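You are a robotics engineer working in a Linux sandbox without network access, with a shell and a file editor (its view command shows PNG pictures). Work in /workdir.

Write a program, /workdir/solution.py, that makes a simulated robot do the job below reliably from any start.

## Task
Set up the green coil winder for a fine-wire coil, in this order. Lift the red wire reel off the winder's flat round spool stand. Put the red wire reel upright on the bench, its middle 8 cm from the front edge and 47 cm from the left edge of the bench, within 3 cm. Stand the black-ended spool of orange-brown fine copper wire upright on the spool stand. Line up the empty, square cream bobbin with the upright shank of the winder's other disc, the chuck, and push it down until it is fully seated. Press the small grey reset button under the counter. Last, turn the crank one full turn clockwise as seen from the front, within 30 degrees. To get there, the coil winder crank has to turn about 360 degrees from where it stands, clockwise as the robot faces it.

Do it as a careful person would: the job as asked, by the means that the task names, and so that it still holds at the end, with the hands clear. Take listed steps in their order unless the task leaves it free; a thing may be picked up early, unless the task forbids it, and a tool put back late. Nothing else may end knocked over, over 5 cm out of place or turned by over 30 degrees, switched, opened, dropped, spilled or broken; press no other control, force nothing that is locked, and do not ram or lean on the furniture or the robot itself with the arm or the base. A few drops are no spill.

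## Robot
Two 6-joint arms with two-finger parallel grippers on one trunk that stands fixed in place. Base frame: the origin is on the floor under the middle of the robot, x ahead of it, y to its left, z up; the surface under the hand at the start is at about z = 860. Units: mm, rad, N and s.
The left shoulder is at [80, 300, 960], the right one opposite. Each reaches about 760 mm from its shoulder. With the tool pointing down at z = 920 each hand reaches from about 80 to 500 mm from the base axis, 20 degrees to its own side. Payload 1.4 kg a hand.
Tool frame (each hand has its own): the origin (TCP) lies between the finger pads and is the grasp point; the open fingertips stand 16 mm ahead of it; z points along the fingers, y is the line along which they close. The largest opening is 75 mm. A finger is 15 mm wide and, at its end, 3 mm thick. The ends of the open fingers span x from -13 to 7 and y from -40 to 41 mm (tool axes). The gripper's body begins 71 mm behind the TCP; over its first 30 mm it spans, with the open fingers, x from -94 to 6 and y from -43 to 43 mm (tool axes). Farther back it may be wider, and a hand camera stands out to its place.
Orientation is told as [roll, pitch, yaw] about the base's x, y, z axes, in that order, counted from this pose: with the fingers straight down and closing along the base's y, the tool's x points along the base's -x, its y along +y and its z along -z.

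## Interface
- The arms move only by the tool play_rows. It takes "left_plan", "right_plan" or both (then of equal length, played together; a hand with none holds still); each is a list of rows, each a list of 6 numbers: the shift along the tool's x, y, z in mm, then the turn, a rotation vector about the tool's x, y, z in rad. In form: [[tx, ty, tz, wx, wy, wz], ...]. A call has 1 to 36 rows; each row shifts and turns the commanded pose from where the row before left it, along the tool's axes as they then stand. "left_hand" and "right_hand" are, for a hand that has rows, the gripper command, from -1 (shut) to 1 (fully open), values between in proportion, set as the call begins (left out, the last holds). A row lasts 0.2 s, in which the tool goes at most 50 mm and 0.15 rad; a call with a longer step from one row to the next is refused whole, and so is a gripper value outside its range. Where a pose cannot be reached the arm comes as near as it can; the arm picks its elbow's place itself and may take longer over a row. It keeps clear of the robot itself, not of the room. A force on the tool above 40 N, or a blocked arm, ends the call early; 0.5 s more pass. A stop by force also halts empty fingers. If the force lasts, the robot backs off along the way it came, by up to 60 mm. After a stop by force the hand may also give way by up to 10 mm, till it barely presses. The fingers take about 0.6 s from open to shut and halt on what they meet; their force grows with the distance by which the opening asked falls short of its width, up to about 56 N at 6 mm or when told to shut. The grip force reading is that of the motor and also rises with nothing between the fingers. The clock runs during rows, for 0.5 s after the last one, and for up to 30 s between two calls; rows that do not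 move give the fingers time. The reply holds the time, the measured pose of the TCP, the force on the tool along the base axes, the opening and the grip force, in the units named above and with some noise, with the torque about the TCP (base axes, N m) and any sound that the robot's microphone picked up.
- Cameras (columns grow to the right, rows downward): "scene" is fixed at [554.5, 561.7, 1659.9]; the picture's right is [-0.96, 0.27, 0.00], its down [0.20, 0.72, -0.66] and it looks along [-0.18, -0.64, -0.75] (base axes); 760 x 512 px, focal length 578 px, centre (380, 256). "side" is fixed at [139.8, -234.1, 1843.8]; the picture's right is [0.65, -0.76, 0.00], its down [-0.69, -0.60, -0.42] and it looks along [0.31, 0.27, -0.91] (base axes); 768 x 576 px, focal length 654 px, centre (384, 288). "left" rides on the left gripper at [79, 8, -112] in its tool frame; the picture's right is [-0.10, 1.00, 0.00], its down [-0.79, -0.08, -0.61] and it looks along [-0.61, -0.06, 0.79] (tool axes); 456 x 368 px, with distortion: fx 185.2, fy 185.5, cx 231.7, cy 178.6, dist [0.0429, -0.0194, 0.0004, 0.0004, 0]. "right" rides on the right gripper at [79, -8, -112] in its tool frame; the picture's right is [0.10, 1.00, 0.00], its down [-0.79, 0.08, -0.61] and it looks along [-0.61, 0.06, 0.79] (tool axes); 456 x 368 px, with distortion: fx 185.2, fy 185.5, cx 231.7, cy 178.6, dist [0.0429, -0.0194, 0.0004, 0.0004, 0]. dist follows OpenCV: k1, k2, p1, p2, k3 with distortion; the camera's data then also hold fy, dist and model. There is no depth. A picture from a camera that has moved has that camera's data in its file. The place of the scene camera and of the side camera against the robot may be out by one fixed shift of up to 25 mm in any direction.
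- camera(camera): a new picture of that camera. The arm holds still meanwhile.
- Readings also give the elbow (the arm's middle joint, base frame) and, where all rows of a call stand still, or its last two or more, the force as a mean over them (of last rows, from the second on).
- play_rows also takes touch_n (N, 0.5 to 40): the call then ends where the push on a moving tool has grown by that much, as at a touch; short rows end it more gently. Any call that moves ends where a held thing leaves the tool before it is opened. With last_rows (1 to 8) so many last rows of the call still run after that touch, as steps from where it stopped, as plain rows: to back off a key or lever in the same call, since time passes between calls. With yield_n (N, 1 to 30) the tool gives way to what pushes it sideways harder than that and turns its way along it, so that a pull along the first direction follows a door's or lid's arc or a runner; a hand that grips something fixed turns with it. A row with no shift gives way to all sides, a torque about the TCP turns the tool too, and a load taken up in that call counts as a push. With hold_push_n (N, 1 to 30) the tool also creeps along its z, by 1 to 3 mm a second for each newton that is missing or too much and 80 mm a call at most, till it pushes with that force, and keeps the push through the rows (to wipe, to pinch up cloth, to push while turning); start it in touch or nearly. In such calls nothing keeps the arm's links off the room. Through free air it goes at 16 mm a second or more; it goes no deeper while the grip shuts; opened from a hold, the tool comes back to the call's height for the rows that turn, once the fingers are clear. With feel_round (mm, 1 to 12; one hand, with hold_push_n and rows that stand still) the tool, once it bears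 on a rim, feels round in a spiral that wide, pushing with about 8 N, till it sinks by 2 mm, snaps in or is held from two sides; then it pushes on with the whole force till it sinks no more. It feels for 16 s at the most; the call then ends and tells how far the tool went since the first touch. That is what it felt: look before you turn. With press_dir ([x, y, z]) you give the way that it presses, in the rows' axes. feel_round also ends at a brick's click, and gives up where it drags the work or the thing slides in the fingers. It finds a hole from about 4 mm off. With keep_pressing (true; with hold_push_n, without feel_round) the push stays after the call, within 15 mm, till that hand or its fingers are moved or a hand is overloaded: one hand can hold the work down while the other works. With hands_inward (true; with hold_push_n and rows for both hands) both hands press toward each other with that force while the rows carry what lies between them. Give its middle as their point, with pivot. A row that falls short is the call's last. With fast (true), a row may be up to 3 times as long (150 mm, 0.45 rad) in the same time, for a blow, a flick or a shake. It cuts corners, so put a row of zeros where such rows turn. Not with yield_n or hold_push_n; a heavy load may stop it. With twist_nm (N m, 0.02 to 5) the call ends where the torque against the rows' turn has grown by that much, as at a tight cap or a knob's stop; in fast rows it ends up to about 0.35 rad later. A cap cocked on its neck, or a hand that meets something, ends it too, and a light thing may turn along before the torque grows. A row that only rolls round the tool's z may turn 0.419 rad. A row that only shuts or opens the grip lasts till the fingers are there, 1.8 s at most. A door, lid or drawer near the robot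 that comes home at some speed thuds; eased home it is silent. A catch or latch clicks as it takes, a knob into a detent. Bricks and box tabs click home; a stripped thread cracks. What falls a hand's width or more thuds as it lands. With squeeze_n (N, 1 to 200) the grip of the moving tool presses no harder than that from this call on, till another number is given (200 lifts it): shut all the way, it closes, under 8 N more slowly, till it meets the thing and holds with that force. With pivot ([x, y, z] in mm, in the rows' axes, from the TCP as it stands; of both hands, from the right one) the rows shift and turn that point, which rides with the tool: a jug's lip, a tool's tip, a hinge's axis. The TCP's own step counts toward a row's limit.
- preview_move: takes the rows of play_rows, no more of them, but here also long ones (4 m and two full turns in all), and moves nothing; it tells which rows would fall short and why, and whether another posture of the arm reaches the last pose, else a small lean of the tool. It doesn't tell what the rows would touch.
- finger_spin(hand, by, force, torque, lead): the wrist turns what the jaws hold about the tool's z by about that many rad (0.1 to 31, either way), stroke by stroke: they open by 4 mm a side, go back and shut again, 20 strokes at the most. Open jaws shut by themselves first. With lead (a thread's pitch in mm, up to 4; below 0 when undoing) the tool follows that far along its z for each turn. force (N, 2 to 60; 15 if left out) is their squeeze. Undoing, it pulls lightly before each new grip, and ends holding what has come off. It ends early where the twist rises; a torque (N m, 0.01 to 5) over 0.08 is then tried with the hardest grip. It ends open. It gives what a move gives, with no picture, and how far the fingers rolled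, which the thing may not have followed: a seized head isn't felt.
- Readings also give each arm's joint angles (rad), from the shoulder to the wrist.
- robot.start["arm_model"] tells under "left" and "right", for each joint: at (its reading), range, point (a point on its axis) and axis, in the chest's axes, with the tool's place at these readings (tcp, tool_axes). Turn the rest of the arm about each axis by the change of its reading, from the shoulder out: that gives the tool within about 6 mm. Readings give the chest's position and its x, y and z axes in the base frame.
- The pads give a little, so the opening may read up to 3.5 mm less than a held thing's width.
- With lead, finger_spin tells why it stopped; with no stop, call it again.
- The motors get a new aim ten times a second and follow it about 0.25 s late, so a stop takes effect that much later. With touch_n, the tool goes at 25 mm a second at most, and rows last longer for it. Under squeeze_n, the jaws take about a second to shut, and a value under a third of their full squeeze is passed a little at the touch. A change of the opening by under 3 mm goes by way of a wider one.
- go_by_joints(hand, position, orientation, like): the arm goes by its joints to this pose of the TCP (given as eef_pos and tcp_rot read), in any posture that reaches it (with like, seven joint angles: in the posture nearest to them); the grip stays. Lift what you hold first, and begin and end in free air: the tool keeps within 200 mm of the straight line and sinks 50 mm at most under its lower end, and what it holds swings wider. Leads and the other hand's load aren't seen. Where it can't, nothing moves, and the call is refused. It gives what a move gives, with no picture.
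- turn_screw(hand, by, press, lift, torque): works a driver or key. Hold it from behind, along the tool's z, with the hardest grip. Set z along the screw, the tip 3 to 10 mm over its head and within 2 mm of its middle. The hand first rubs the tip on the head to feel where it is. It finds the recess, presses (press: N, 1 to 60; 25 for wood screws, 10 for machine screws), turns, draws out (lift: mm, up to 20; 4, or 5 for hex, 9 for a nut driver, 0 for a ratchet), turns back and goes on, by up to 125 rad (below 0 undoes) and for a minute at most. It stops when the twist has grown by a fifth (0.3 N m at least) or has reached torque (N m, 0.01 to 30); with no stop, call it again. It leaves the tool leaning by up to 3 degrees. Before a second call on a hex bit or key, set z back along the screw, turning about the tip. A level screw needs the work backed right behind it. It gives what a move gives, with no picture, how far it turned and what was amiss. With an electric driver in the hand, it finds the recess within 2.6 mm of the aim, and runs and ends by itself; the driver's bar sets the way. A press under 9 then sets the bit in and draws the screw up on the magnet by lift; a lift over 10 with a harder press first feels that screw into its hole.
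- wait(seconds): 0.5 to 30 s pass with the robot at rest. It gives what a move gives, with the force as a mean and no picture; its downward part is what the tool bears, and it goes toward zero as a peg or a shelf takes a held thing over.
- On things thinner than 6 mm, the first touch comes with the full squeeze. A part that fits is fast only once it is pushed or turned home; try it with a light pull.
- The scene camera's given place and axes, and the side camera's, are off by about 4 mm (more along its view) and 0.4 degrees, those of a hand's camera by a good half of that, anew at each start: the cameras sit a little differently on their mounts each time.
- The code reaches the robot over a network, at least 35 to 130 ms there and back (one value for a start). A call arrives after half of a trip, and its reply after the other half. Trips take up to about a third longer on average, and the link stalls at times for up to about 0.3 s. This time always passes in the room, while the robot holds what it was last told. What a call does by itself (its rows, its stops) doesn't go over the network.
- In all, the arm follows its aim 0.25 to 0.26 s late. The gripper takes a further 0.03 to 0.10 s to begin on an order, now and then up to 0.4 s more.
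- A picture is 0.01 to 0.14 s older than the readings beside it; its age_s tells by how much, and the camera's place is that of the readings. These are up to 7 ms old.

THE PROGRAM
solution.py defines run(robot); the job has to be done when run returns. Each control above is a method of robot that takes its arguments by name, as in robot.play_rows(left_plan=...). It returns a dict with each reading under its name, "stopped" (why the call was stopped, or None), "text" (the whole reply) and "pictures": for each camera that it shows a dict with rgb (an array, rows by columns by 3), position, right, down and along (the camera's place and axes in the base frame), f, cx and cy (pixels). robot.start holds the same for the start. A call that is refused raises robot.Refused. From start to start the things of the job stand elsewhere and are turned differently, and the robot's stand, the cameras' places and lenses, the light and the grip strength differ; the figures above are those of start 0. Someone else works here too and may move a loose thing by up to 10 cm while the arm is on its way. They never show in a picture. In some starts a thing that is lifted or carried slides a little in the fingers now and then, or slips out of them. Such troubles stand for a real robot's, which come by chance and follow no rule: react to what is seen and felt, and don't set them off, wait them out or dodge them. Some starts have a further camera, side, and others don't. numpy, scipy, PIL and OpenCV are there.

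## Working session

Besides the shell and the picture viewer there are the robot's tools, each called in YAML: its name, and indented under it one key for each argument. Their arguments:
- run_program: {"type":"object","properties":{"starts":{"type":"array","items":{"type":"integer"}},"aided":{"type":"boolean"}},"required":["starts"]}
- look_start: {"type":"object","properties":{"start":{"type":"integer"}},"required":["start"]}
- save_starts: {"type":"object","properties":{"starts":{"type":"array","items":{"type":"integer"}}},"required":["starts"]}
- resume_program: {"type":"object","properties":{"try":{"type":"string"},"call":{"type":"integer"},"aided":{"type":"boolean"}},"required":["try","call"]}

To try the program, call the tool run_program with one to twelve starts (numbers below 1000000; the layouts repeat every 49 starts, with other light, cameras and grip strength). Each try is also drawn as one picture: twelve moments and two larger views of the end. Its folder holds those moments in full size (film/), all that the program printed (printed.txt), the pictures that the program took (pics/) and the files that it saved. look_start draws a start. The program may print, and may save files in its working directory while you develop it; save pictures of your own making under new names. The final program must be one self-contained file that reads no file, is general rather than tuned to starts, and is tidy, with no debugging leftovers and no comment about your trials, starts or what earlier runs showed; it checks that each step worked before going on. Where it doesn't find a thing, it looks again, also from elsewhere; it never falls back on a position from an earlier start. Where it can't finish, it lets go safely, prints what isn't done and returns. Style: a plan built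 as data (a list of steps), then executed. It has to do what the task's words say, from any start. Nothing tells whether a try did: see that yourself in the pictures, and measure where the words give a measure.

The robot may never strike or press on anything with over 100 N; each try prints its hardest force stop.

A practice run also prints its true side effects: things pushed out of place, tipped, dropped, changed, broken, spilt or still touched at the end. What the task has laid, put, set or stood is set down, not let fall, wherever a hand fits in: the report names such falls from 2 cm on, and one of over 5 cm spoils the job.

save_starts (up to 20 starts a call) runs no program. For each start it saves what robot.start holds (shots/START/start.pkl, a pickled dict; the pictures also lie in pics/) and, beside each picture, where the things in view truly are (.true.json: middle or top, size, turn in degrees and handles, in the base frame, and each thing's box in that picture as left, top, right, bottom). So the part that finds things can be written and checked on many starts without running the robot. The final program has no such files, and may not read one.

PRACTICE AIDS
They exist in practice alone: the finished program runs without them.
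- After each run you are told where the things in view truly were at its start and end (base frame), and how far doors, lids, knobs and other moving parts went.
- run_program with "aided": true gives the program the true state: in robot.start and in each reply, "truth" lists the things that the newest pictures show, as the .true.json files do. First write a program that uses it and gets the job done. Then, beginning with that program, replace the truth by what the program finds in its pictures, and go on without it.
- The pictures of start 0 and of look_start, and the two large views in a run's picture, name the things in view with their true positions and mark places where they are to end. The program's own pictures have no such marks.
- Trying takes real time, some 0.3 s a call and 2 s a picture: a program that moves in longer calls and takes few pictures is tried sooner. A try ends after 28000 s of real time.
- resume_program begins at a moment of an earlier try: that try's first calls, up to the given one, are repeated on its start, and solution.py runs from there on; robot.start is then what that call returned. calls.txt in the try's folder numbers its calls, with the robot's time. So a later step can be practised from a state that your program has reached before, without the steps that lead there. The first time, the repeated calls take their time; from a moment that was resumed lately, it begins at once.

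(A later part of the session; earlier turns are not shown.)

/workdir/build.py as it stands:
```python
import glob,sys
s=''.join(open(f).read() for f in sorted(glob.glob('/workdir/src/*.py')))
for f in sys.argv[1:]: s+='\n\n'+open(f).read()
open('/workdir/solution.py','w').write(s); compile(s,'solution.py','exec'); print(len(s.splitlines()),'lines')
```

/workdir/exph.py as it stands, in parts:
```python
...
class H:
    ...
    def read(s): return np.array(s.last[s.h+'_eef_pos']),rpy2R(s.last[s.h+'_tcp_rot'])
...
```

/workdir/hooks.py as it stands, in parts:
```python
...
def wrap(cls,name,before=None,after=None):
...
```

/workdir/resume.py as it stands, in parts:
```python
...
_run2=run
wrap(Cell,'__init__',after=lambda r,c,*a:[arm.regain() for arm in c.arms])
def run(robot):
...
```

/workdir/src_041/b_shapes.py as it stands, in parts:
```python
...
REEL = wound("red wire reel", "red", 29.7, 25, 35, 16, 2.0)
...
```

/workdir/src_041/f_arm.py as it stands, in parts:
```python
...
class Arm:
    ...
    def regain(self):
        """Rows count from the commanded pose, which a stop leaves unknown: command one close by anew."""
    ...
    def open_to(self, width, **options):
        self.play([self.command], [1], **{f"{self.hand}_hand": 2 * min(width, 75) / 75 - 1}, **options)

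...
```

```bash
cd /workdir && cat src/h_hands.py
```

```text
# ---------------------------------------------------------------- looking and handling

class Cell:
    """The robot at the bench: what it knows of the things, and how it handles them."""

    SURE, LIKELY = 0.5, 0.2
    LOOKOUTS = [(-230, 150, 170), (-230, -80, 170), (-90, 170, 190), (-130, -260, 190), (-40, -60, 260)]

    def __init__(self, robot):
        self.robot = robot
        self.arms = [Arm(robot, hand) for hand in ("left", "right")]
        self.room = Room(self.arms)
        self.level = np.mean([arm.reading.p[2] for arm in self.arms]) - 25
        self.fixed, self.goals = {}, {}
        self.blanks = {thing: [] for thing in THINGS}
        self.fallen, self.slipped = set(), set()
        self.crank_end = None

    # ---- moving about

    def home(self, arm):
        side = np.sign(arm.link.foot[1])
        return arm.base @ aimed(arm.link.foot + (210, 40 * side, 100), -30 * side, 45)

    def at_home(self, arm):
        return apart(arm.pose, self.home(arm)) < 40

    def go_home(self, but=None):
        """Take the hands out of the way, empty."""
        for arm in self.arms:
            if arm is not but and arm.held:
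                self.set_aside(arm.held)
            if arm is not but and not self.at_home(arm):
                arm.follow(self.room.route(arm, self.home(arm)))

    def travel(self, arm, goal):
        """Go to a pose by a clear way; while the arm is unsure of itself, it looks on the way."""
        self.go_home(but=arm)
        path = self.room.route(arm, goal)
        if arm.doubt(goal) > 5 and len(path.p) > 8:
            arm.follow(path[:int(0.65 * len(path.p))])
            self.check_hold(arm) if arm.held else arm.look(self.room.seen())
            path = self.room.route(arm, goal)
        arm.follow(path)

    def back_off(self, arm):
        """Draw the hand away from where it is, as far as there is reach for it."""
        away = UP * 40 if arm.held else standoff(arm.pose).p - arm.pose.p
        for share in (1.0, 0.5):
            if arm.room(arm.pose.moved(share * away)) > 3:
                return arm.slide(arm.pose.moved(share * away), 6, push=UP * (arm.held.weight if arm.held else 0))

    # ---- finding

    def picture(self, name):
        view = View(self.robot.camera(camera=name)["pictures"][name])
        view.pose = self.fixed.get(name, view.pose)
        return view

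    def views(self):
        """Views of the bench: with the hands out of the way, then from further places."""
        self.go_home()
        yield from map(self.picture, self.fixed)
        yield from (view for arm in self.looks() if (view := arm.look(self.room.seen())).aligned)

    def looks(self):
        """Each arm as it stands, then one at each lookout."""
        yield from self.arms
        for point in self.LOOKOUTS:
            heading, tilt = np.array(list(itertools.product((-30, 0, 30), (30, 45, 60, 75)))).T
            poses = aimed(np.array(point, float), heading, tilt)
            try:
                arm, k = self.room.easiest(poses[:, None], tilt / 20 + np.abs(heading) / 30, 75)
                self.travel(arm, poses[k])
            except Trouble:
                continue
            yield arm

    def evidence(self):
        """A growing list of views, from when the hands have given two."""
        seen = []
        for view in self.views():
            seen.append(view)
            if len(seen) >= len(self.fixed) + 2:
                yield seen

    def prior(self, thing, place):
        """A place counts for more where the thing was noted, and for less where it was sought in vain."""
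        noted = thing in self.room.places and apart(place, self.room.places[thing]) < 15
        return self.LIKELY * noted - 0.3 * sum(apart(place, blank) < 25 for blank in self.blanks[thing])

    def is_decided(self, tally):
        """Whether one place has enough votes, and clearly more than any elsewhere."""
        best = max(tally, key=tally.get, default=None)
        rival = max((votes for place, votes in tally.items() if apart(place, best) > 30), default=0)
        return tally.get(best, 0) >= max(self.SURE, rival + 0.35)

    def seek(self, things, views):
        """The likeliest place of each thing. Each view may propose places, and all the views vote on them."""
        room, seen = self.room, []
        areas = [(STAND[2], (-100, -210), (100, 90)), (0, (room.front - 20, -500), (420, room.left + 20))]
        tallies = {thing: {room.places[thing]: self.LIKELY} if thing in room.places else {} for thing in things}

        def unsure():
            return [(thing, tally) for thing, tally in tallies.items() if not self.is_decided(tally)]

        for view in views:
            seen.append(view)
            for thing, tally in unsure():
                others, slack = [(WINDER, Pose()), *room.seen(thing)], spread((5, 5, 3), (3, 3, 6))

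                def votes(place, voters):
                    return sum(max(resemblance(voter, thing, place, slack, others)[0] - 0.2, 0) for voter in voters)

                for place in tally:
                    tally[place] += votes(place, [view])
                proposals = [search(view, thing, *area, thing in self.fallen, others) for area in areas]
                for place in itertools.chain(*proposals):
                    if all(apart(place, known) > 12 or thing.askew(place, known) > 12 for known in tally):
                        tally[place] = self.prior(thing, place) + votes(place, seen)
            if not unsure():
                break
        return {thing: self.by_label(thing, max(tally, key=tally.get), seen)
                for thing, tally in tallies.items() if max(tally.values(), default=0) > self.LIKELY}

    def by_label(self, thing, place, views):
        """The pose with the labelled end as its top: what has fallen may have turned over."""
        others = [(WINDER, Pose()), *self.room.seen(thing)]
        over = thing in self.fallen and sum(label_vote(view, thing, place, others) for view in views) < 0
        return place @ Pose(R=turn([np.pi * over, 0, 0]))

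    def find(self, views=()):
        """Look for the things whose places are not known."""
        missing = [thing for thing in THINGS if thing not in self.room.places and not self.room.holder(thing)]
        if missing:
            self.room.places.update(self.seek(missing, itertools.chain(views, self.views())))
        for thing in missing:
            if thing not in self.room.places:
                raise Trouble(f"the {thing.name} is not to be seen")

    def track(self, view, thing, place, *slacks):
        """The thing's pose near where it is expected; None if the view shows it gone. A wider slack must fit better."""
        others = [(WINDER, Pose()), *self.room.seen(thing)]
        fits = [locate(view, thing.shape, place, slack, place.p + UP * thing.height / 5, others) for slack in slacks]
        found = fits[np.argmax([f.merit * 0.9 ** k for k, f in enumerate(fits)])]
        if found.support > 0.42 and found.count > 35 and (thing.square or likeness(view, thing, found, others) > 0.25):
            return found.pose
        hidden = len(visible_edges(view, thing.shape, place, others)[0]) < 80
        return place if hidden else None

    def lose(self, thing):
        """Give up the place noted for a thing, and trust it less when it is seen there again."""
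        self.blanks[thing].append(self.room.places.pop(thing))
        self.fallen.add(thing)

    def spot(self, arm, thing):
        """Look at a resting thing from the hand; tell whether it is still as it was noted."""
        noted = self.room.places[thing]
        slacks = spread((6, 6, 3), (2, 2, 6)), spread((10, 10, 5), 12)
        place = self.track(arm.look(self.room.seen()), thing, noted, *slacks[:1 + (thing in self.fallen)])
        if place is None:
            self.lose(thing)
            return False
        self.room.places[thing] = place
        return apart(place, noted) < 12 and thing.askew(place, noted) < 10

    # ---- carrying

    def check_grip(self, arm):
        if arm.held and abs(arm.width - arm.span) > min(8, 0.75 * arm.span):
            thing, arm.held = arm.held, None
            self.fallen.add(thing)
            self.slipped.add(thing)
            raise Trouble(f"the {thing.name} is not between the fingers")

    def check_hold(self, arm):
        """Feel and look for the thing in the hand, and note how it sits."""
        self.check_grip(arm)
        view = arm.look(self.room.seen(arm.held))
        slack = spread((3, 1, 3), (1, 4, 1), arm.pose.R)
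        place = self.track(view, arm.held, arm.pose @ arm.grip, slack, 9 * slack)
        if place is None:
            raise Trouble(f"the {arm.held.name} does not show in the fingers")
        arm.grip = arm.pose.inv @ place

    def approach(self, thing, goal):
        """Bring an open hand before the thing, choosing anew whenever the thing is found elsewhere."""
        for _ in range(5):
            self.find()
            try:
                leg = choose_leg(self.room, thing, [goal])
            except Trouble:
                self.lose(thing)
                raise
            leg.arm.open_to(leg.width)
            self.travel(leg.arm, standoff(leg.grasp(self.room.places[thing])))
            if self.spot(leg.arm, thing):
                return leg
        raise Trouble(f"the {thing.name} is not where it seems to be")

    def pick(self, thing, leg):
        """Grip the thing and lift it; what slides goes back down. A failed grasp is noted, so that the next differs."""
        arm, places = leg.arm, self.room.places
        grasp = leg.grasp(places[thing])
        self.room.misses.append(grasp)
        arm.slide(standoff(grasp, 0.5))
        arm.settle(standoff(grasp, 0.5))
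        arm.slide(grasp, 8)
        if not self.spot(arm, thing):
            raise Trouble(f"the {thing.name} moved as the hand came")
        arm.settle(leg.grasp(places[thing]))
        arm.shut(60)
        gripped, place, expected = arm.pose, places.pop(thing), flat_to_pads(leg.grip.pose)
        along_pads = (gripped.inv(place.p) - leg.grip.pose.p) * [1, 0, 1]
        arm.held, arm.span, arm.grip = thing, leg.grip.span, expected.moved(along_pads)
        self.check_grip(arm)
        self.room.misses.pop()
        lifted = arm.drawn_in(gripped.moved(UP * Spot(place).rise))
        arm.bear(UP * thing.weight)
        arm.slide(lifted, 6, gripped)
        self.check_grip(arm)
        arm.weigh(lifted)
        self.check_hold(arm)
        if apart(arm.grip, expected) > 11:
            self.put(thing, choose_leg(self.room, thing, [Spot(place)]))
            raise Trouble(f"the {thing.name} slid in the fingers")

    def put(self, thing, leg):
        """Set the held thing down and let go; if it slides in the fingers on the way, keep it for another plan."""
        arm, goal, planned = leg.arm, leg.goal, leg.arm.grip

        def above(rise):
            return Pose(goal.pose.p + UP * rise, leg.leave) @ leg.grip.pose.inv @ planned @ arm.grip.inv

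        self.travel(arm, above(goal.rise))
        for _ in range(4):
            self.check_hold(arm)
            if apart(arm.grip, planned) > 7 or thing.askew(arm.grip, planned) > 6:
                return
            if arm.near(above(goal.rise), 3):
                break
            arm.settle(above(goal.rise))
        if not arm.near(above(goal.rise), 7):
            raise Trouble(f"the {thing.name} does not come over its place")
        arm.lower(above(0), goal.push)
        self.check_hold(arm)
        if not goal.holds(arm.pose @ arm.grip, high=8, lean=11):
            raise Trouble(f"the {thing.name} does not go down into its place")
        arm.bear(0 * UP)
        self.room.places[thing], arm.held = arm.pose @ arm.grip, None
        self.slipped.discard(thing)
        arm.open_to(arm.span + 15)
        self.back_off(arm)
        self.spot(arm, thing)

    def set_aside(self, thing):
        """Set a held thing down at any free spot of the bench."""
        for _ in range(3):
            if holder := self.room.holder(thing):
                self.check_hold(holder)
                self.put(thing, choose_leg(self.room, thing, rests(self.room, thing)))
        if self.room.holder(thing):
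            raise Trouble(f"the {thing.name} cannot be set down")

    def carry(self, thing, aim):
        """Set a thing down at the spot that aim gives, even if it has fallen there, and see that it stands."""
        goal, places = aim(), self.room.places
        self.goals[thing] = goal, aim
        for _ in range(6):
            if holder := self.room.holder(thing):
                self.check_hold(holder)
            else:
                leg = self.approach(thing, goal)
                if goal.holds(places[thing]) and thing not in self.slipped:
                    return
                self.pick(thing, leg)
            self.put(thing, choose_leg(self.room, thing, [goal]))
            if thing in places and goal.holds(places[thing]):
                return
        raise Trouble(f"the {thing.name} does not stay in its place")

    # ---- the steps

    def winder_by_hand(self):
        """The winder's pose as a hand sees it from home, turning this way and that."""
        for heading, arm in itertools.product((0, 25, -25), self.arms):
            arm.slide(self.home(arm).moved(0, np.radians(heading) * UP), 20)
            view = arm.view()
            if place := find_winder(view, self.level, 3):
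                return Pose(view.pose.p).moved(0, np.cross(place.R[:, 2], UP)) @ Pose(-view.pose.p) @ place
        raise Trouble("the coil winder is not to be seen")

    def take_bearings(self):
        """Raise the hands, find the winder, and from then on reckon all places from it."""
        for arm in self.arms:
            if not self.at_home(arm):
                arm.slide(arm.pose.moved(UP * 100), 20)
                arm.slide(self.home(arm), 30)
        views = {name: self.picture(name) for name in ("scene", "side") if name in self.robot.start["pictures"]}
        places = {name: place for name, view in views.items() if (place := find_winder(view, self.level, 0.4))}
        self.fixed = {name: place.inv @ views[name].pose for name, place in places.items()}
        place = next(iter(places.values()), None) or self.winder_by_hand()
        for arm in self.arms:
            arm.base = standing(place.p, place.yaw).inv

    def survey(self):
        """Find the bench's front and left edges, and the things."""
        for seen in self.evidence():
            front = bench_edge(seen, 0, np.arange(-110.0, -420, -1), np.arange(-450.0, 150, 6))
            left = front and bench_edge(seen, 1, np.arange(140.0, 520), np.arange(front + 40, 350, 6))
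            if left:
                self.room.front, self.room.left = front, left
                return self.find(seen)
        raise Trouble("an edge of the bench is not to be seen")

    def put_on_bench(self, thing, from_front, from_left):
        point = self.room.front + from_front, self.room.left - from_left, 0
        self.carry(thing, lambda: Spot(thing.on(point), within=18))

    def put_on_stand(self, thing):
        self.carry(thing, lambda: Spot(thing.on(STAND), within=12))

    def chuck_turn(self):
        """How the chuck's square nest is turned; as last seen if it is covered by now."""
        for seen in self.evidence():
            others = [(WINDER, Pose()), *self.room.seen(CHUCK_BARS)]
            angle = turned_to(seen, CHUCK_BARS, chuck_at, np.arange(-42, 45, 7.0), 90, others)
            if angle is not None:
                self.room.chuck = angle
                break
        if self.room.chuck is None:
            raise Trouble("the chuck's nest is not to be seen")
        return self.room.chuck

    def seat_on_chuck(self, thing):
        self.carry(thing, lambda: Spot(thing.on(CHUCK, self.chuck_turn()), within=10, push=6))

    def press_reset(self):
        """Press the button with the shut fingertips till it clicks, and then a little more."""
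        heading, tilt = np.array(list(itertools.product((-20, -10, 0, 10, 20), (52, 58, 64)))).T
        ways = aimed(BUTTON + [[-70, 0, 4], [-30, 0, 4], [-14, 0, 4]], heading[:, None], tilt[:, None])
        arm, k = self.room.easiest(ways, (heading / 15) ** 2 + ((tilt - 58) / 10) ** 2, 0, [HOUSING])
        far, close, pressed = ways[k]
        arm.open_to(0, squeeze_n=20)
        self.travel(arm, far)
        arm.look()
        arm.slide(close, 6)
        arm.look()
        arm.settle(close, 2)
        before = arm.clicks
        arm.slide(pressed, 4)
        for force in (3.5, 6.0, 9.0, 11.0):
            clicked = arm.clicks > before
            arm.slide(pressed, start=pressed, push=np.array([force, 0, 0]))
            if clicked and force > 8:
                break
        arm.slide(far, 8, push=0 * UP)
        if not clicked:
            raise Trouble("the reset button did not click")

    def see_crank(self, arm, span):
        """Look for the crank within so many degrees of where it was noted; tell whether it shows."""
        room = self.room
        angles = room.crank + np.arange(-span, span, 10)
        angle = turned_to([arm.look(room.seen())], CRANK, crank_at, angles, 360, room.seen())
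        room.crank = room.crank if angle is None else angle
        return angle is not None

    def face_crank(self, arm):
        """Bring the hand before the crank's handle, and see for sure where that stands."""
        for share in (1.0, 0.6, 1.4, 1.0):
            noted = self.room.crank
            self.travel(arm, standoff(on_handle(noted, 0), share))
            if self.see_crank(arm, 180) and abs(self.room.crank - noted) < 10:
                return
        raise Trouble("the crank is not to be seen")

    def stroke(self, arm, end):
        """Pinch the handle, roll the hand along with it, and let go."""
        room, girth = self.room, 2 * CRANK.parts[0].radius
        angles, banks = choose_stroke(room, arm, end)
        ready = on_handle(angles[0], banks[0])
        if apart(arm.pose, ready) > 15:
            self.travel(arm, standoff(ready, 0.6))
            arm.look(room.seen())
            arm.slide(ready, 6)
        else:
            arm.slide(ready, 20)
        self.see_crank(arm, 10)
        arm.settle(on_handle(room.crank, banks[0]), 3)
        arm.shut(40)
        if abs(arm.width - girth) > 5:
            raise Trouble("the fingers missed the crank's handle")
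        try:
            arm.follow(on_handle(np.linspace(room.crank, angles[-1], len(banks)), banks)[1:])
        finally:
            _, y, z = arm.pose((0, 0, -4)) - CRANK_AXLE
            room.crank += wrapped(np.degrees(np.arctan2(y, -z)) - room.crank, 360)
        if abs(arm.width - girth) > 5:
            raise Trouble("the crank's handle left the fingers")
        arm.open_to(42)

    def turn_crank(self, by):
        """Turn the crank in strokes, as the handle is fixed and would roll out of a still hand."""
        room, poses = self.room, on_handle(*np.mgrid[0:360:15, -45:46:15].reshape(2, -1))
        arm = min(self.arms, key=lambda arm: np.minimum(room.strain(arm, poses, 42, [CRANK]), 10).sum())
        arm.open_to(42)
        self.face_crank(arm)
        self.crank_end = room.crank + by if self.crank_end is None else self.crank_end
        for _ in range(24):
            if abs(room.crank - self.crank_end) < 8:
                self.back_off(arm)
                self.face_crank(arm)
                if abs(room.crank - self.crank_end) < 12:
                    return
            self.stroke(arm, self.crank_end)
        raise Trouble("the crank does not follow the hand")

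    def finish(self):
        """Take the hands clear. What does not show in its place gets a close look, and is brought back if need be."""
        found = self.seek(THINGS, self.views())
        for thing, (goal, aim) in self.goals.items():
            if not (thing in found and is_upright(found[thing]) and apart(found[thing], goal.pose) < 20):
                self.room.places[thing] = found.get(thing) or aim().pose
                self.carry(thing, aim)
        self.go_home()

    # ---- after trouble

    def recover(self):
        """Free the hands from whatever went wrong. One that still has its thing keeps it; an empty one goes home."""
        for arm in self.arms:
            with contextlib.suppress(Trouble):
                self.check_grip(arm)
            if not self.at_home(arm):
                with contextlib.suppress(Trouble):
                    if not arm.held:
                        arm.bear(0 * UP)
                        arm.open_to(arm.width + 20)
                    self.back_off(arm)
                    if not arm.held:
                        arm.follow(self.room.route(arm, self.home(arm)))
```

```bash
cd /workdir && cat src/g_room.py
```

```text
# ---------------------------------------------------------------- keeping clear

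ANYWHERE = Shape(Block((-300, -900, 0), (900, 900, 52)), Block((-81, -190, 0), (81, 70, 175)))
BENCH_BRIM = Shape(Block((0, -900, -45), (3, 900, 1)))
OTHER_HAND = Shape(Block((-140, -62, -280), (100, 62, 16)))


def hand_balls(width):
    """Balls (x, y, z, radius) that cover the gripper and its camera, in the tool's frame."""
    body = [(x, y, -86, 20) for x in (-76, -44, -12) for y in (-26, 0, 26)]
    body += [(-44, 0, z, 36) for z in (-125, -165, -205, -245)] + [(-102, 0, -172, 38)]
    body += [(x, 0, -124, 9) for x in (10, 35, 60)] + [(86, y, -124, 15) for y in (-8, 8)]
    slices = ((13, -8, 5, 2), (5, -15, 5, 3), (-4, -21, 6, 4), (-14, -27, 8, 4),
              (-26, -36, 13, 3), (-40, -42, 19, 3), (-58, -42, 24, 2))
    fingers = [(x, side * thick / 2, z, thick / 2) for z, top, thick, count in slices for side in (-1, 1)
               for x in np.linspace(7 - thick / 2, top + thick / 2, count)]
    sides = np.r_[np.zeros(len(body)), np.sign(np.array(fingers)[:, 1])]
    return np.r_[body, fingers] + np.multiply.outer(width, np.outer(sides, [0, 0.5, 0, 0]))


def thing_balls(thing, pose):
    angles = np.arange(12) * np.pi / 6 + np.pi / 4
    rim = np.c_[np.cos(angles), np.sin(angles)]
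    rim *= (thing.width / 2 - 3) / (np.abs(rim).max(1, keepdims=True) if thing.square else 1)
    points = [(x, y, z) for x, y in np.r_[rim, [(0, 0)]] for z in (3 - thing.height / 2, thing.height / 2 - 3)]
    return np.c_[pose(points), np.full(len(points), 3)]


class Room:
    """What stands where, in the winder's frame."""

    def __init__(self, arms):
        self.arms, self.places = arms, {}
        self.front = self.left = self.chuck = None
        self.crank, self.misses = 0.0, []

    def holder(self, thing):
        return next((arm for arm in self.arms if arm.held is thing), None)

    def things(self):
        """The pose of each thing that is known to stand somewhere or to be in a hand."""
        return {**self.places, **{arm.held: arm.pose @ arm.grip for arm in self.arms if arm.held}}

    def seen(self, *but):
        """The shapes, beside the winder, that may hide something in a picture."""
        shapes = [(thing.shape, place) for thing, place in self.things().items() if thing not in but]
        if self.front is not None:
            shapes.append((BENCH_BRIM, Pose((self.front, 0, 0))))
        if self.chuck is not None and CHUCK_BARS not in but:
            shapes.append((CHUCK_BARS, chuck_at(self.chuck)))
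        return shapes

    def solids(self, arm, but=()):
        """What an arm must keep clear of. While a thing is missing, that is wherever it may stand."""
        front = -300 if self.front is None else self.front
        bench = Shape(Block((front, -900, -900), (900, 900, 0)), Block((-900, -900, -900), (900, 900, -45)),
                      Block((front, -900, 0), (900, -350, 65)), Block((260, -900, 0), (900, 900, 90)))
        solids = [(bench, Pose()), (HOUSING, Pose()), (CRANK, crank_at(self.crank))]
        solids += [(ANYWHERE, Pose())] * (len(self.things()) < len(THINGS))
        solids = [solid for solid in solids if solid[0] not in but]
        solids += [(thing.shape, place) for thing, place in self.places.items() if thing not in but]
        return solids + [(OTHER_HAND, other.pose) for other in self.arms if other is not arm and other not in but]

    def gaps(self, balls, poses, solids):
        """For each pose, how far each ball is from the nearest solid."""
        centres = poses(balls[..., :3])
        flat = centres.reshape(-1, 3)
        gaps = np.min([shape.distance(place.inv(flat)) for shape, place in solids], axis=0)
        return gaps.reshape(centres.shape[:-1]) - balls[..., 3]

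    def strain(self, arm, poses, width, but=()):
        """How awkward the poses are: 0 with room to spare, more near one that has failed, infinite if impossible."""
        room = arm.room(poses)
        cost, reached = np.full(room.shape, np.inf), room > 2
        balls = hand_balls(np.broadcast_to(width, room.shape)[reached])
        gaps = self.gaps(balls, poses[reached], self.solids(arm, (*but, *self.arms)))
        at_tips = balls[..., 2] > 0
        tight = np.where(at_tips, (7 - gaps) / 2, (14 - gaps) / 6).max(-1)
        cost[reached] = np.where(gaps.min(-1) > 2.5, np.maximum(tight, 0) ** 2, np.inf)
        cost += (np.maximum(30 - room, 0) / 12) ** 2 + (np.maximum(12 - room, 0) / 3) ** 2
        for miss in self.misses:
            cost += 10 * np.exp(-((poses.gap(miss) / [5, 5, 5, 0.25, 0.25, 0.25]) ** 2).sum(-1))
        return cost

    def easiest(self, ways, dislike, width, but=()):
        """Of several ways, each an array of poses, the easiest one and the arm for it."""
        costs = np.array([self.strain(arm, ways, width, but).max(1) + dislike for arm in self.arms])
        if not np.isfinite(costs.min()):
            raise Trouble("no hand can get there")
        arm, way = np.unravel_index(costs.argmin(), costs.shape)
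        return self.arms[arm], way

    def route(self, arm, goal):
        """A smooth path, a pose a row, that stays in reach and clear of all things, with any load over the bench."""
        balls, solids = hand_balls(max(arm.width, 40)), self.solids(arm)
        if arm.held:
            balls = np.r_[balls, thing_balls(arm.held, arm.grip)]
        first, move = arm.pose, arm.pose.gap(goal)

        def curves(bends, count):
            t = np.linspace(0, 1, count)[:, None]
            basis = np.hstack([4 * t * (1 - t) ** 3, 6 * t ** 2 * (1 - t) ** 2, 4 * t ** 3 * (1 - t)])
            return first.nudged(t * move + basis @ bends)

        def judge(bends, count=24):
            paths = curves(bends, count)
            room, clear = arm.room(paths), self.gaps(balls, paths, solids).min(-1)
            short = np.maximum(25 - clear, 0) ** 2 + 0.5 * np.maximum(20 - room, 0) ** 2
            short += 30 * np.maximum(8 - clear, 0) ** 2 + 30 * np.maximum(4 - room, 0) ** 2
            if arm.held:
                short += np.maximum(self.front + 55 - (paths @ arm.grip).p[..., 0], 0) ** 2
            steps = length(paths[:, :-1].gap(paths[:, 1:]))
            cost = (steps * (1 + 0.02 * (short[:, 1:] + short[:, :-1]))).sum(1)
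            return cost, clear.min(1) > min(6, clear[0, 0] - 1, clear[0, -1] - 1), room.min(1) > min(0, room[0, 0] - 1)

        dice, scale = np.random.default_rng(0), np.array([60, 60, 60, 0, 0.05 if arm.held else 0.25, 0.25])
        bends = np.array([np.outer([1, 1, 1], [x, 0, z, 0, 0, 0]) for x in (0, -80, -160) for z in range(0, 250, 40)])
        for size in (1, 1, 0.7, 0.7, 0.5, 0.3, 0.2, 0.1):
            best = bends[np.argsort(judge(bends)[0])[:4]]
            bends = np.r_[best, (best + size * scale * dice.normal(size=(9, 4, 3, 6))).reshape(-1, 3, 6)]
        _, clear, reached = judge(best[:1], 60)
        if not (clear[0] and reached[0]):
            self.misses.append(goal)
            raise Trouble(f"the {arm.hand} hand has no clear way")
        path = curves(best[0], 400)
        gone = np.r_[0, np.cumsum(length(path[:-1].gap(path[1:])))]
        t = np.linspace(0, 1, int(gone[-1] / 22) + 3)[1:]
        return path[np.minimum(np.searchsorted(gone, gone[-1] * (t + t * t * (3 - 2 * t)) / 2), 399)]


def on_handle(angle, bank):
    """Tool poses that pinch the crank's handle, with the hand rolled about the axle by a bank."""
    hand = aimed((crank_at(angle) @ Pose(CRANK_HANDLE)).p, 0, 65, bank)
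    return hand.moved(4 * hand.R[..., 2])


def choose_stroke(room, arm, end):
    """The longest easy stroke toward an angle of the crank: its angles, and the hand's bank for each."""
    bank, span = np.array([(bank, span) for bank in range(-45, 31, 15) for span in range(15, 46 - bank, 15)]).T
    span = np.clip(end - room.crank, -span, span)
    gone = span[:, None] * np.linspace(0, 1, 19)
    angles, banks = room.crank + gone, (np.sign(span) * bank)[:, None] + gone
    costs = room.strain(arm, on_handle(angles, banks), 42, [CRANK]).max(1)
    costs += np.abs(banks).max(1) / 30 - np.abs(span) / 8
    if not np.isfinite(costs.min()):
        raise Trouble(f"the {arm.hand} hand cannot turn the crank from there")
    return angles[costs.argmin()], banks[costs.argmin()]


@dataclass(eq=False)
class Spot:
    """A pose for a thing to rest in, how near to it the thing must end, and how hard it is pushed down."""

    pose: Pose
    within: float = 15.0
    push: float = 1.0

    @property
    def rise(self):
        """How far above the spot the thing comes and goes."""
        return 40.0 if np.linalg.norm(self.pose.p[:2] - CHUCK[:2]) < 35 else 32.0

    def holds(self, place, high=5, lean=7):
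        """Whether a thing at this pose is in the spot, and so many mm and degrees at most from sitting flat."""
        miss, alike = place.p - self.pose.p, dot(place.R[:, 2], self.pose.R[:, 2])
        return np.linalg.norm(miss[:2]) < self.within and abs(miss[2]) < high and alike > np.cos(np.radians(lean))


@dataclass(eq=False)
class Grip:
    """A thing's pose in the fingers, its width between them, and the dislike for that; or arrays of these."""

    pose: Pose
    span: np.ndarray
    dislike: np.ndarray

    def __getitem__(self, index):
        return Grip(self.pose[index], self.span[index], self.dislike[index])


@dataclass
class Leg:
    """One way to carry a thing: the arm, its grip, how wide it opens, and how the thing is turned at either end."""

    cost: float
    arm: Arm
    grip: Grip
    width: float
    take: np.ndarray
    leave: np.ndarray
    goal: Spot

    def grasp(self, place):
        return Pose(place.p, self.take) @ self.grip.pose.inv


def standoff(grasp, share=1.0):
    return grasp.moved(share * (15 * UP - 60 * grasp.R[..., 2]))


def is_upright(pose):
    return bool(pose.R[2, 2] > 0.7)


def usual_grips(thing, toppled):
    """Grips across the top flange; for a bobbin hard to get at, by its wall or flange's edge; more if toppled."""
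    top, tilts = thing.height / 2 - thing.depth, np.r_[30:60:5, 60:70:2.5, 70:91:5]
    grips = [(0, 0, top + high, tilt, 0, thing.width, (high / 5) ** 2) for high in (0, 4, 8, 12) for tilt in tilts]
    if thing.square:
        grips += [(-7.3, side, 30.5, tilt, 0, 16, 14) for side in (-17, 17) for tilt in tilts if 45 <= tilt <= 70]
        for side, angle in itertools.product((-1, 1), np.radians(range(-45, 46, 15))):
            out = 19 + 13 * (np.cos(angle) + abs(np.sin(angle)))
            grips.append((-out * np.sin(angle), -side * out * np.cos(angle), 23.5, np.degrees(angle), 78 * side, 3, 30))
    if toppled:
        grips += [(0, 0, top + 8, tilt, 0, thing.width, 1) for tilt in (-60, -45, -30, 0, 15, 100)]
        grips += [(0, 0, -top - 8, tilt, 180, thing.width, 1) for tilt in (-60, -45, -30, 30, 45, 60, 75, 90)]
        grips += [(-8 * np.sin(angle), -8 * np.cos(angle), 0, np.degrees(angle), 90, thing.height, 3)
                  for angle in np.radians([0, 45])]
    x, y, z, tilt, bank, span, dislike = np.array(grips).T
    return Grip(aimed(np.c_[x, y, z], 0, tilt, bank).inv, span, dislike + np.minimum(((tilt - 50) / 25) ** 2, 3))


def flat_to_pads(grip):
    """A thing's pose in the fingers once their tips have turned its nearest face flat against the pads."""
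    face, tips = grip.R[:, np.abs(grip.R[1]).argmax()], Pose((0, 0, 12))
    return tips.moved(0, np.cross(face, [0, np.sign(face[1]), 0])) @ tips.inv @ grip


def leaning_grips(arm):
    """A held thing may be set down leaning a little, or a little short, as if it sat differently in the fingers."""
    roll, pitch, short = np.array(list(itertools.product((-3, 0, 3), (-4, -2, 0, 2, 4), (0, 3.5)))).T
    shifted = Pose(np.outer(short, -UP), turn(np.radians(np.c_[roll, pitch, 0 * roll])))
    return Grip(arm.grip @ shifted, arm.span + 0 * roll, (roll / 2) ** 2 + (pitch / 2) ** 2 + 2 * short)


def best_grasps(room, arm, thing, grips, spot, skews, narrower=0):
    """For each grip, the least strain of a grasp at the spot, with the thing's turn and the fingers' opening for it."""
    spins = np.add.outer(np.arange(0, 360, 90), skews) if thing.square else np.arange(0, 360, 7.5)
    turns, skews = spot.pose.R @ standing((0, 0, 0), spins.ravel()).R, np.resize(skews, spins.size)
    grasps, span = Pose(spot.pose.p, turns) @ grips.pose[:, None].inv, grips.span[:, None] + 0 * skews
    width = np.minimum(span * (np.cos(np.radians(skews)) + np.abs(np.sin(np.radians(skews)))) + 15, 75) - narrower
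    facing = np.arctan2(*(spot.pose.p - arm.base(arm.link.foot))[1::-1]) / 2
    fingers = grasps.R[..., 2] @ turn(facing * UP)
    cost = (np.arctan2(fingers[..., 1], fingers[..., 0] + 0.2) / 0.65) ** 2 + (skews * thing.width / span / 13) ** 2
    cost[(fingers[..., 0] < -0.3) | (fingers[..., 2] > 0.2)] = np.inf
    for poses, opening, weight in ((grasps, width, 0.3), (grasps, span, 0.3), (standoff(grasps, 0.4), width, 0.5),
                                   (standoff(grasps), width, 0.5), (grasps.moved(UP * spot.rise), span, 1.0)):
        left = np.isfinite(cost)
        cost[left] += weight * room.strain(arm, poses[left], opening[left], [thing])
    rows, best = np.arange(len(cost)), cost.argmin(1)
    return cost[rows, best] + narrower, turns[best], width[rows, best]


def rests(room, thing, anyhow=False):
    """Free spots along the bench's front to set a thing down for a new grip: flat, or else turned as it is now."""
    points = [(room.front + 55, y, 0) for y in np.arange(-300, room.left - 45, 30)]
    poses = [thing.on(point, yaw) for point in points for yaw in ((0, -20, 20) if thing.square else (0,))]
    now = Pose(R=room.things()[thing].R)
    if anyhow:
        poses = [now.moved(point + UP * (3 - thing_balls(thing, now)[:, 2].min())) for point in points]
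    elif not is_upright(now):
        poses += [thing.on(point, yaw, lying=True) for point in points[::2] for yaw in range(0, 360, 60)]
    solids = room.solids(None, [thing, *room.arms])[1:]
    return [Spot(pose) for pose in poses if room.gaps(thing_balls(thing, Pose()), pose, solids).min() > 15]


def choose_leg(room, thing, goals):
    """The first leg of the easiest way to any of the goals: straight there, or by rests on the bench."""
    holder, source = room.holder(thing), Spot(room.things()[thing])
    toppled = not is_upright(source.pose)
    usual, present = usual_grips(thing, toppled), holder and leaning_grips(holder)

    @functools.cache
    def grasps(arm, grips, spot):
        """The fingers open less wide for a thing that is cornered."""
        skews = np.arange(-24, 25, 8) if spot is source and thing.square else np.zeros(1)
        found = best_grasps(room, arm, thing, grips, spot, skews)
        cornered = spot is source and np.isinf(found[0]).all()
        return best_grasps(room, arm, thing, grips, spot, skews, narrower=9) if cornered else found

    def leg_by(arm, grips, start, end):
        (taking, take, width), (leaving, leave, _) = grasps(arm, grips, start), grasps(arm, grips, end)
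        costs = (0 if grips is present else taking) + leaving + grips.dislike * (1.0 if end in goals else 0.4)
        k = costs.argmin()
        return Leg(costs[k] + apart(start.pose, end.pose) / 400, arm, grips[k], width[k], take[k], leave[k], end)

    def easiest(start, end):
        if holder and start is source:
            return leg_by(holder, present, start, end)
        return min((leg_by(arm, usual, start, end) for arm in room.arms), key=lambda leg: leg.cost)

    to_go = dict.fromkeys(goals, 0.0)
    if all(easiest(source, goal).cost > 8.5 for goal in goals):
        spots = rests(room, thing)
        for _ in range(1 + toppled):
            to_go |= {spot: 8 + min(easiest(spot, end).cost + rest for end, rest in to_go.items()) for spot in spots}
        if holder or toppled:
            to_go |= dict.fromkeys(rests(room, thing, anyhow=True), 200.0)
    leg = min((easiest(source, end) for end in to_go), key=lambda leg: leg.cost + to_go[leg.goal])
    if not np.isfinite(leg.cost + to_go[leg.goal]):
        raise Trouble(f"no hand can carry the {thing.name} to its place")
    return leg
```

```bash
cd /workdir && ls runs | tail -30; cat runs/042_start274/calls.txt | sed -n 20,50p; cat runs/042_start274/printed.txt; cat runs/046*/log.txt
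```

```text
039_start251
039_start252
040_start250
041_start244
041_start253
041_start254
041_start255
041_start256
041_start257
041_start258
041_start259
041_start260
041_start261
041_start262
041_start263
042_start264
042_start265
042_start266
042_start267
042_start268
042_start269
042_start270
042_start271
042_start272
042_start273
042_start274
042_start275
043_start274
045_start274
046_start274
20 32.7 s play_rows
21 34.2 s play_rows
22 35.8 s play_rows
23 37.8 s play_rows
24 38.8 s play_rows
25 38.8 s camera
26 43.9 s play_rows
27 44.6 s go_by_joints
28 45.6 s play_rows
29 46.6 s play_rows
30 49.8 s play_rows
31 53.8 s play_rows
32 53.8 s camera
33 66.2 s camera
34 68.0 s camera
35 68.3 s camera
36 80.4 s camera
37 82.0 s camera
38 82.4 s camera
39 83.8 s camera
40 95.5 s camera
41 97.2 s camera
42 97.6 s camera
43 98.9 s camera
44 111.2 s camera
45 113.0 s camera
46 113.3 s camera
47 114.7 s camera
48 120.8 s play_rows
49 120.8 s camera
50 133.4 s play_rows
Trouble: the right arm was stopped: stopped in row 10 (right hand): the held thing left the tool; the commanded pose is now the measured one.
Trouble: no hand can carry the red wire reel to its place.
Trouble: no hand can carry the red wire reel to its place.
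Trouble: no hand can carry the red wire reel to its place.
Trouble: no hand can carry the red wire reel to its place.
Trouble: no hand can carry the red wire reel to its place.
Trouble: no hand can carry the red wire reel to its place.
Trouble: no hand can carry the red wire reel to its place.
Trouble: no hand can carry the red wire reel to its place.
Trouble: no hand can carry the red wire reel to its place.
Not done: put the red wire reel on the bench; stand the fine wire spool on the spool stand; seat the bobbin on the chuck; press the reset button; turn the crank one full turn clockwise; take the hands clear and see that all still holds.
REGAIN [-1.9 -0.5 -1.6]
REGAIN [-2.2  0.5 -1.6]
STEP find the coil winder
  l go 1 to [ 270.  340. 1060.  -30.   45.    0.] miss [-0.3 -1.1  0.9] [-0.  -0.1 -0.3] t59.2 F[-1.  -2.2 -2.8] w75.0 g0.0 
  r go 2 to [ 270. -340. 1060.   30.   45.    0.] miss [-0.6  0.6 -0.1] [-0.2  0.1  0.1] t60.7 F[ 1.2  1.6 -2.7] w19.7 g0.1 
  l go 6 to [ 270.  340. 1060.   -5.   45.    0.] miss [ 0.3 -0.6 -0. ] [-0.3  0.2 -0.2] t62.8 F[0.4 2.2 1.6] w75.0 g0.1 
TROUBLE the right arm does not reach that far
  l go 6 to [ 270.  340. 1060.  -30.   45.    0.] miss [0.5 0.6 0.3] [-0.1  0.1  0. ] t66.4 F[ 0.  -2.  -2.6] w75.0 g0.0 
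  r go 1 to [ 270. -340. 1060.   30.   45.    0.] miss [-0.4  0.3  0.3] [-0.2 -0.  -0. ] t67.7 F[-0.3  0.4 -0.2] w19.7 g0.1 
  l go 6 to [ 270.  340. 1060.   -5.   45.    0.] miss [-0.7 -0.6 -0.2] [-0.  -0.1  0. ] t69.8 F[0.2 2.1 2.9] w75.0 g0.2 
TROUBLE the right arm does not reach that far
  l go 6 to [ 270.  340. 1060.  -30.   45.    0.] miss [ 0.2 -0.2 -0.6] [-0.1  0.   0. ] t73.4 F[ 0.7 -1.4 -1.6] w75.0 g0.1 
  r go 1 to [ 270. -340. 1060.   30.   45.    0.] miss [-0.2  0.3  0.5] [-0.2 -0.  -0. ] t74.7 F[ 0.5  0.3 -0.7] w19.7 g0.0 
  l go 6 to [ 270.  340. 1060.   -5.   45.    0.] miss [ 0.1  0.4 -0.3] [-0.1  0.1  0.2] t76.8 F[0.8 2.1 2.3] w75.0 g0.0 
TROUBLE the right arm does not reach that far
STEP let go and take the hands clear
CPU 5.472080088
```

```bash
cd /workdir && cat src/f_arm.py
```

```text
def length(move):
    """The size of a shift and turn, as far as it moves the hand's parts."""
    return np.maximum(np.linalg.norm(move[..., :3], axis=-1), 250 * np.linalg.norm(move[..., 3:], axis=-1))


class Arm:
    """An arm with its hand and camera, moved by the pose that its fingers truly have."""

    FRICTION = np.radians([0.18, 0.14, 0.52, 0.44, 0.3, 0.26])
    FRICTION_PER_LOAD = np.radians([0, 0.063, 0, 0, 0, 0])
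    STIFFNESS = np.array([80, 80, 80, 40, 10, 10]) * 1000.0

    def __init__(self, robot, hand):
        self.robot, self.hand = robot, hand
        self.link = Linkage(robot.start, hand)
        self.take(robot.start)
        self.rest()
        self.calibration = Calibration(self.link, self.reading)
        self.mount = self.reading.inv @ View(robot.start["pictures"][hand]).pose
        self.base, self.fingers, self.finger_fits = Pose(), Pose(), []
        self.held = self.grip = self.span = None
        self.clicks = 0

    def take(self, reply):
        turned = Rotation.from_euler("xyz", reply[f"{self.hand}_tcp_rot"]).as_matrix()
        self.reading = Pose(reply[f"{self.hand}_eef_pos"], turned @ DOWN)
        self.width = reply[f"{self.hand}_width"]

    def rest(self):
        """Note that the arm is commanded to just where it is."""
        self.command, self.lead, self.trim, self.push = self.reading, np.zeros(6), np.zeros(6), np.zeros(3)

    @property
    def pose(self):
        return self.base @ self.reading.nudged(self.calibration.gap(self.reading)) @ self.fingers

    def reading_for(self, pose):
        wanted = reading = self.base.inv @ pose @ self.fingers.inv
        for _ in range(2):
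            reading = wanted.nudged(-self.calibration.gap(reading))
        return reading

    def room(self, pose):
        wanted = self.base.inv @ pose @ self.fingers.inv
        return self.link.room(wanted.nudged(-self.calibration.gap(wanted)))

    def drawn_in(self, pose):
        """The pose, a little nearer to the shoulder if it lies at the end of the arm's reach."""
        return pose.moved(np.clip(5 - self.room(pose), 0, 15) * unit(self.base(self.link.foot) - pose.p))

    def doubt(self, pose):
        """How far the fingers may be from a pose that they are sent to (mm)."""
        return np.sqrt(np.trace(self.calibration.doubt(self.reading_for(pose))[:3, :3]))

    def play(self, commands, steps, **options):
        """Send the arm through these commanded poses, by at most so many mm a row to each."""
        rows, last = [], self.command
        for command, step in zip(commands, steps):
            move = last.gap(command)
            count = int(length(move) / min(step, 36)) + 1
            for _ in range(count):
                rows.append((move.reshape(2, 3) @ last.R / count).ravel().tolist())
                last = last.nudged(move / count)
        for first in range(0, len(rows), 36):
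            try:
                reply = self.robot.play_rows(**{f"{self.hand}_plan": rows[first:first + 36]}, **options)
            except self.robot.Refused as refusal:
                raise Trouble(f"a move of the {self.hand} arm was refused: {refusal}")
            self.take(reply)
            self.clicks += str(reply.get("heard")).count("click")
            for row in rows[first:first + 36]:
                self.command = self.command @ Pose(row[:3], turn(row[3:]))
            if reply["stopped"] or "out of reach" in reply["text"]:
                self.regain()
                raise Trouble(f"the {self.hand} arm was stopped: {reply['stopped'] or 'out of reach'}")

    def regain(self):
        """Rows count from the commanded pose, which a stop leaves unknown: command one close by anew."""
        self.rest()
        angles = Rotation.from_matrix(self.reading.R @ DOWN).as_euler("xyz").tolist()
        for back in (3, 10, 25):
            pose = self.reading.moved(back * unit(self.link.foot - self.reading.p))
            with contextlib.suppress(self.robot.Refused):
                self.take(self.robot.go_by_joints(hand=self.hand, position=pose.p.tolist(), orientation=angles))
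                self.command = pose
                return

    def command_for(self, reading):
        """A command that leads the soft joints by their friction and the push, and never stretches the arm fully."""
        jacobian = self.link.state(reading)[1]
        command = reading.nudged(self.trim + jacobian @ (self.lead + self.push @ jacobian[:3] / self.STIFFNESS))
        return command.moved(max(3 - self.link.posture(command)[3], 0) * unit(self.link.foot - command.p))

    def follow(self, path, push=None):
        """Move along an array of poses, while the hand's push (N) changes to the one given."""
        aims = self.reading_for(path)
        if self.link.room(aims).min() < min(self.link.room(self.reading), 0) - 2:
            raise Trouble(f"the {self.hand} arm does not reach that far")
        aims = Pose(np.r_[[self.reading.p], aims.p], np.r_[[self.reading.R], aims.R])
        angles, _, torques = self.link.state(aims)
        frictions = self.FRICTION + self.FRICTION_PER_LOAD * np.abs(torques)
        steps = length(aims[:-1].gap(aims[1:]))
        pushes = np.linspace(self.push, self.push if push is None else push, len(angles))
        commands = []
        for k in range(1, len(angles)):
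            self.lead = np.clip(self.lead + 6 * (angles[k] - angles[k - 1]), -frictions[k], frictions[k])
            self.push, self.trim = pushes[k], self.trim * np.exp(-steps[k - 1] / 100)
            commands.append(self.command_for(aims[k]))
        self.play(commands + commands[-1:], [*(1.2 * steps + 4), 4])

    def slide(self, goal, step=10, start=None, push=None):
        """Move in a straight line, by so many mm a row."""
        start = start or self.pose
        move = start.gap(goal)
        count = int(length(move) / step) + 1
        self.follow(start.nudged(np.linspace(0, 1, count + 1)[1:, None] * move), push)

    def bear(self, push):
        """Change the hand's push without moving it."""
        self.slide(self.pose, push=push)

    def near(self, goal, within):
        miss = self.pose.gap(goal)
        return max(np.linalg.norm(miss[:3]), 90 * np.linalg.norm(miss[3:])) < within

    def settle(self, goal, within=2.5):
        """In free air, take out what is left of the way to a pose."""
        for share in (0.0, 0.6, 0.6):
            if not self.near(goal, within):
                self.trim = self.trim + share * self.pose.gap(goal)
                self.slide(goal, 4)

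    def weigh(self, goal):
        """Take the sag below a pose for load, and bear it."""
        rise = self.link.state(self.reading)[1][2]
        load = (goal.p - self.pose.p)[2] / (rise ** 2 / self.STIFFNESS).sum()
        self.slide(goal, start=goal, push=self.push + UP * load)

    def lower(self, goal, push):
        """Go down to a pose and push there. What catches on a rim is eased in by a little circling."""
        self.slide(goal, 4)
        if (self.pose.p - goal.p)[2] > 5:
            angle = np.linspace(0, 4 * np.pi, 25)[:, None]
            size = np.minimum(np.minimum(angle, angle[::-1]), 1)
            circle = np.hstack([np.cos(angle), np.sin(angle), 0 * angle])
            self.follow(goal.moved(5 * size * circle, 0.07 * size * np.sin(1.5 * angle) * UP))
        self.slide(goal, start=goal, push=-UP * push)

    def open_to(self, width, **options):
        self.play([self.command], [1], **{f"{self.hand}_hand": 2 * min(width, 75) / 75 - 1}, **options)

    def shut(self, force):
        """Shut the fingers. What turns between them as they close may seem to leave them, so they try twice."""
        try:
            self.open_to(0, squeeze_n=force)
        except Trouble:
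            self.open_to(0, squeeze_n=force)

    def view(self):
        """A view from the hand's camera. The first ones also tell how the fingers stand before it."""
        view = View(self.robot.camera(camera=self.hand)["pictures"][self.hand])
        self.reading, view.pose = view.pose @ self.mount.inv, self.mount
        if self.width > 73.5 and len(self.finger_fits) < 5:
            self.finger_fits.append(locate(view, OPEN_FINGERS, Pose(), spread(2.5, 0.2), self.mount.p))
            best = sorted(self.finger_fits, key=lambda f: -f.support)[:3]
            self.fingers = Pose(np.median([f.pose.p for f in best], axis=0))
        view.hide_gripper(self.fingers, self.width)
        view.pose = self.pose @ self.fingers.inv @ self.mount
        return view

    def look(self, others=()):
        """A view from which the arm learns where it is, if the winder shows in it."""
        view = self.view()
        if self.held:
            others = [*others, (self.held.shape, self.pose @ self.grip)]
        outer = np.kron(np.eye(2), self.base.R)
        slack = outer @ self.calibration.doubt(self.reading) @ outer.T * 2 + spread(1, 0.2)
        tool = self.pose @ self.fingers.inv
        found = locate(view, WINDER, Pose(), slack, tool.p, others)
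        view.aligned = found.support > 0.3 and found.count > 50
        if view.aligned:
            pull = (found.information + np.linalg.inv(slack)) @ tool.gap(found.pose.inv @ tool)
            blunt = outer.T @ np.linalg.inv(5 * np.eye(6) + found.information @ spread(0.3, 0.05))
            self.calibration.learn(self.reading, blunt @ found.information @ outer, blunt @ pull)
            view.pose = self.pose @ self.fingers.inv @ self.mount
        return view
```

```bash
cd /workdir && python - <<'E'
s=open('resume.py').read()
s=s.replace("wrap(Cell,'__init__',after=lambda r,c,*a:[arm.regain() for arm in c.arms])","wrap(Cell,'__init__',after=lambda r,c,*a:([arm.regain() for arm in c.arms],setattr(c,'level',860.0),c.fallen.add(REEL),c.arms[1].open_to(75)))")
open('resume.py','w').write(s)
E
python build.py hooks.py resume.py
```

```text
1841 lines
```

resume_program:
  try: "042_start274"
  call: 31
  aided: true

```text
start 274: the program ran to its end; ended at 387 s after 181 calls; force stops 0; side effects: none; picture: runs/047_start274/film.png
truly, at the start (base frame, mm): insulated wire reel middle [622.0, -51.0, 1001.0], turned 29.0 degrees; fine copper wire spool middle [473.0, 231.0, 885.0], turned 164.0 degrees; winder spool stand top [610.0, -55.0, 984.0], turned -90.0 degrees; coil bobbin middle [677.0, 212.0, 882.0], turned -7.0 degrees; winder chuck top [590.0, 80.0, 987.0], turned -90.0 degrees; coil winder reset button middle [507.0, 85.0, 898.0], slid to -0.0 (shut 0.0, open 3.0); coil winder crank middle [475.0, -40.0, 899.0], turned to -0.0 degrees (shut 0.0, open 360.0); new field coil middle [537.0, -370.0, 876.0], turned -90.0 degrees; winding bench left drawer middle [584.0, -200.0, 743.0], slid to 0.0 (shut 0.0, open 386.0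); varnish brush middle [637.0, -480.0, 867.0], turned -170.0 degrees; varnish tin middle [697.0, -370.0, 890.0], turned -90.0 degrees; coil winder spindle middle [590.0, 80.0, 986.0], turned to 0.0 degrees (shut 0.0, open 360.0)
truly, at the end (base frame, mm): insulated wire reel middle [457.0, -170.0, 877.0], turned -45.0 degrees; fine copper wire spool middle [609.0, -54.0, 1009.0], turned 141.0 degrees; winder spool stand top [610.0, -55.0, 984.0], turned -90.0 degrees; coil bobbin middle [592.0, 80.0, 1009.0], turned -31.0 degrees; winder chuck top [590.0, 80.0, 987.0], turned -31.0 degrees; coil winder reset button middle [507.0, 85.0, 898.0], slid to -0.0 (shut 0.0, open 3.0); coil winder crank middle [475.0, -35.0, 900.0], turned to 367.4 degrees (shut 0.0, open 360.0); new field coil middle [537.0, -370.0, 876.0], turned -90.0 degrees; coil winder spindle middle [590.0, 80.0, 986.0], turned to 2938.9 degrees (shut 0.0, open 360.0); varnish brush middle [637.0, -480.0, 867.0], turned -170.0 degrees
truly, parts that move: coil winder reset button slides from 0 (shut) to 3 (open) mm: -0 at the start, -0 to 3 on the way, -0 at the end; coil winder crank turns from 0 (shut) to 360 (open) degrees: -0 at the start, -0 to 367.4 on the way, 367.4 at the end; winding bench left drawer slides from 0 (shut) to 386 (open) mm: 0 at the start, 0 to 0 on the way, 0 at the end; coil winder spindle turns from 0 (shut) to 360 (open) degrees: 0 at the start, 0 to 2938.9 on the way, 2938.9 at the end
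The winder is set up.
```

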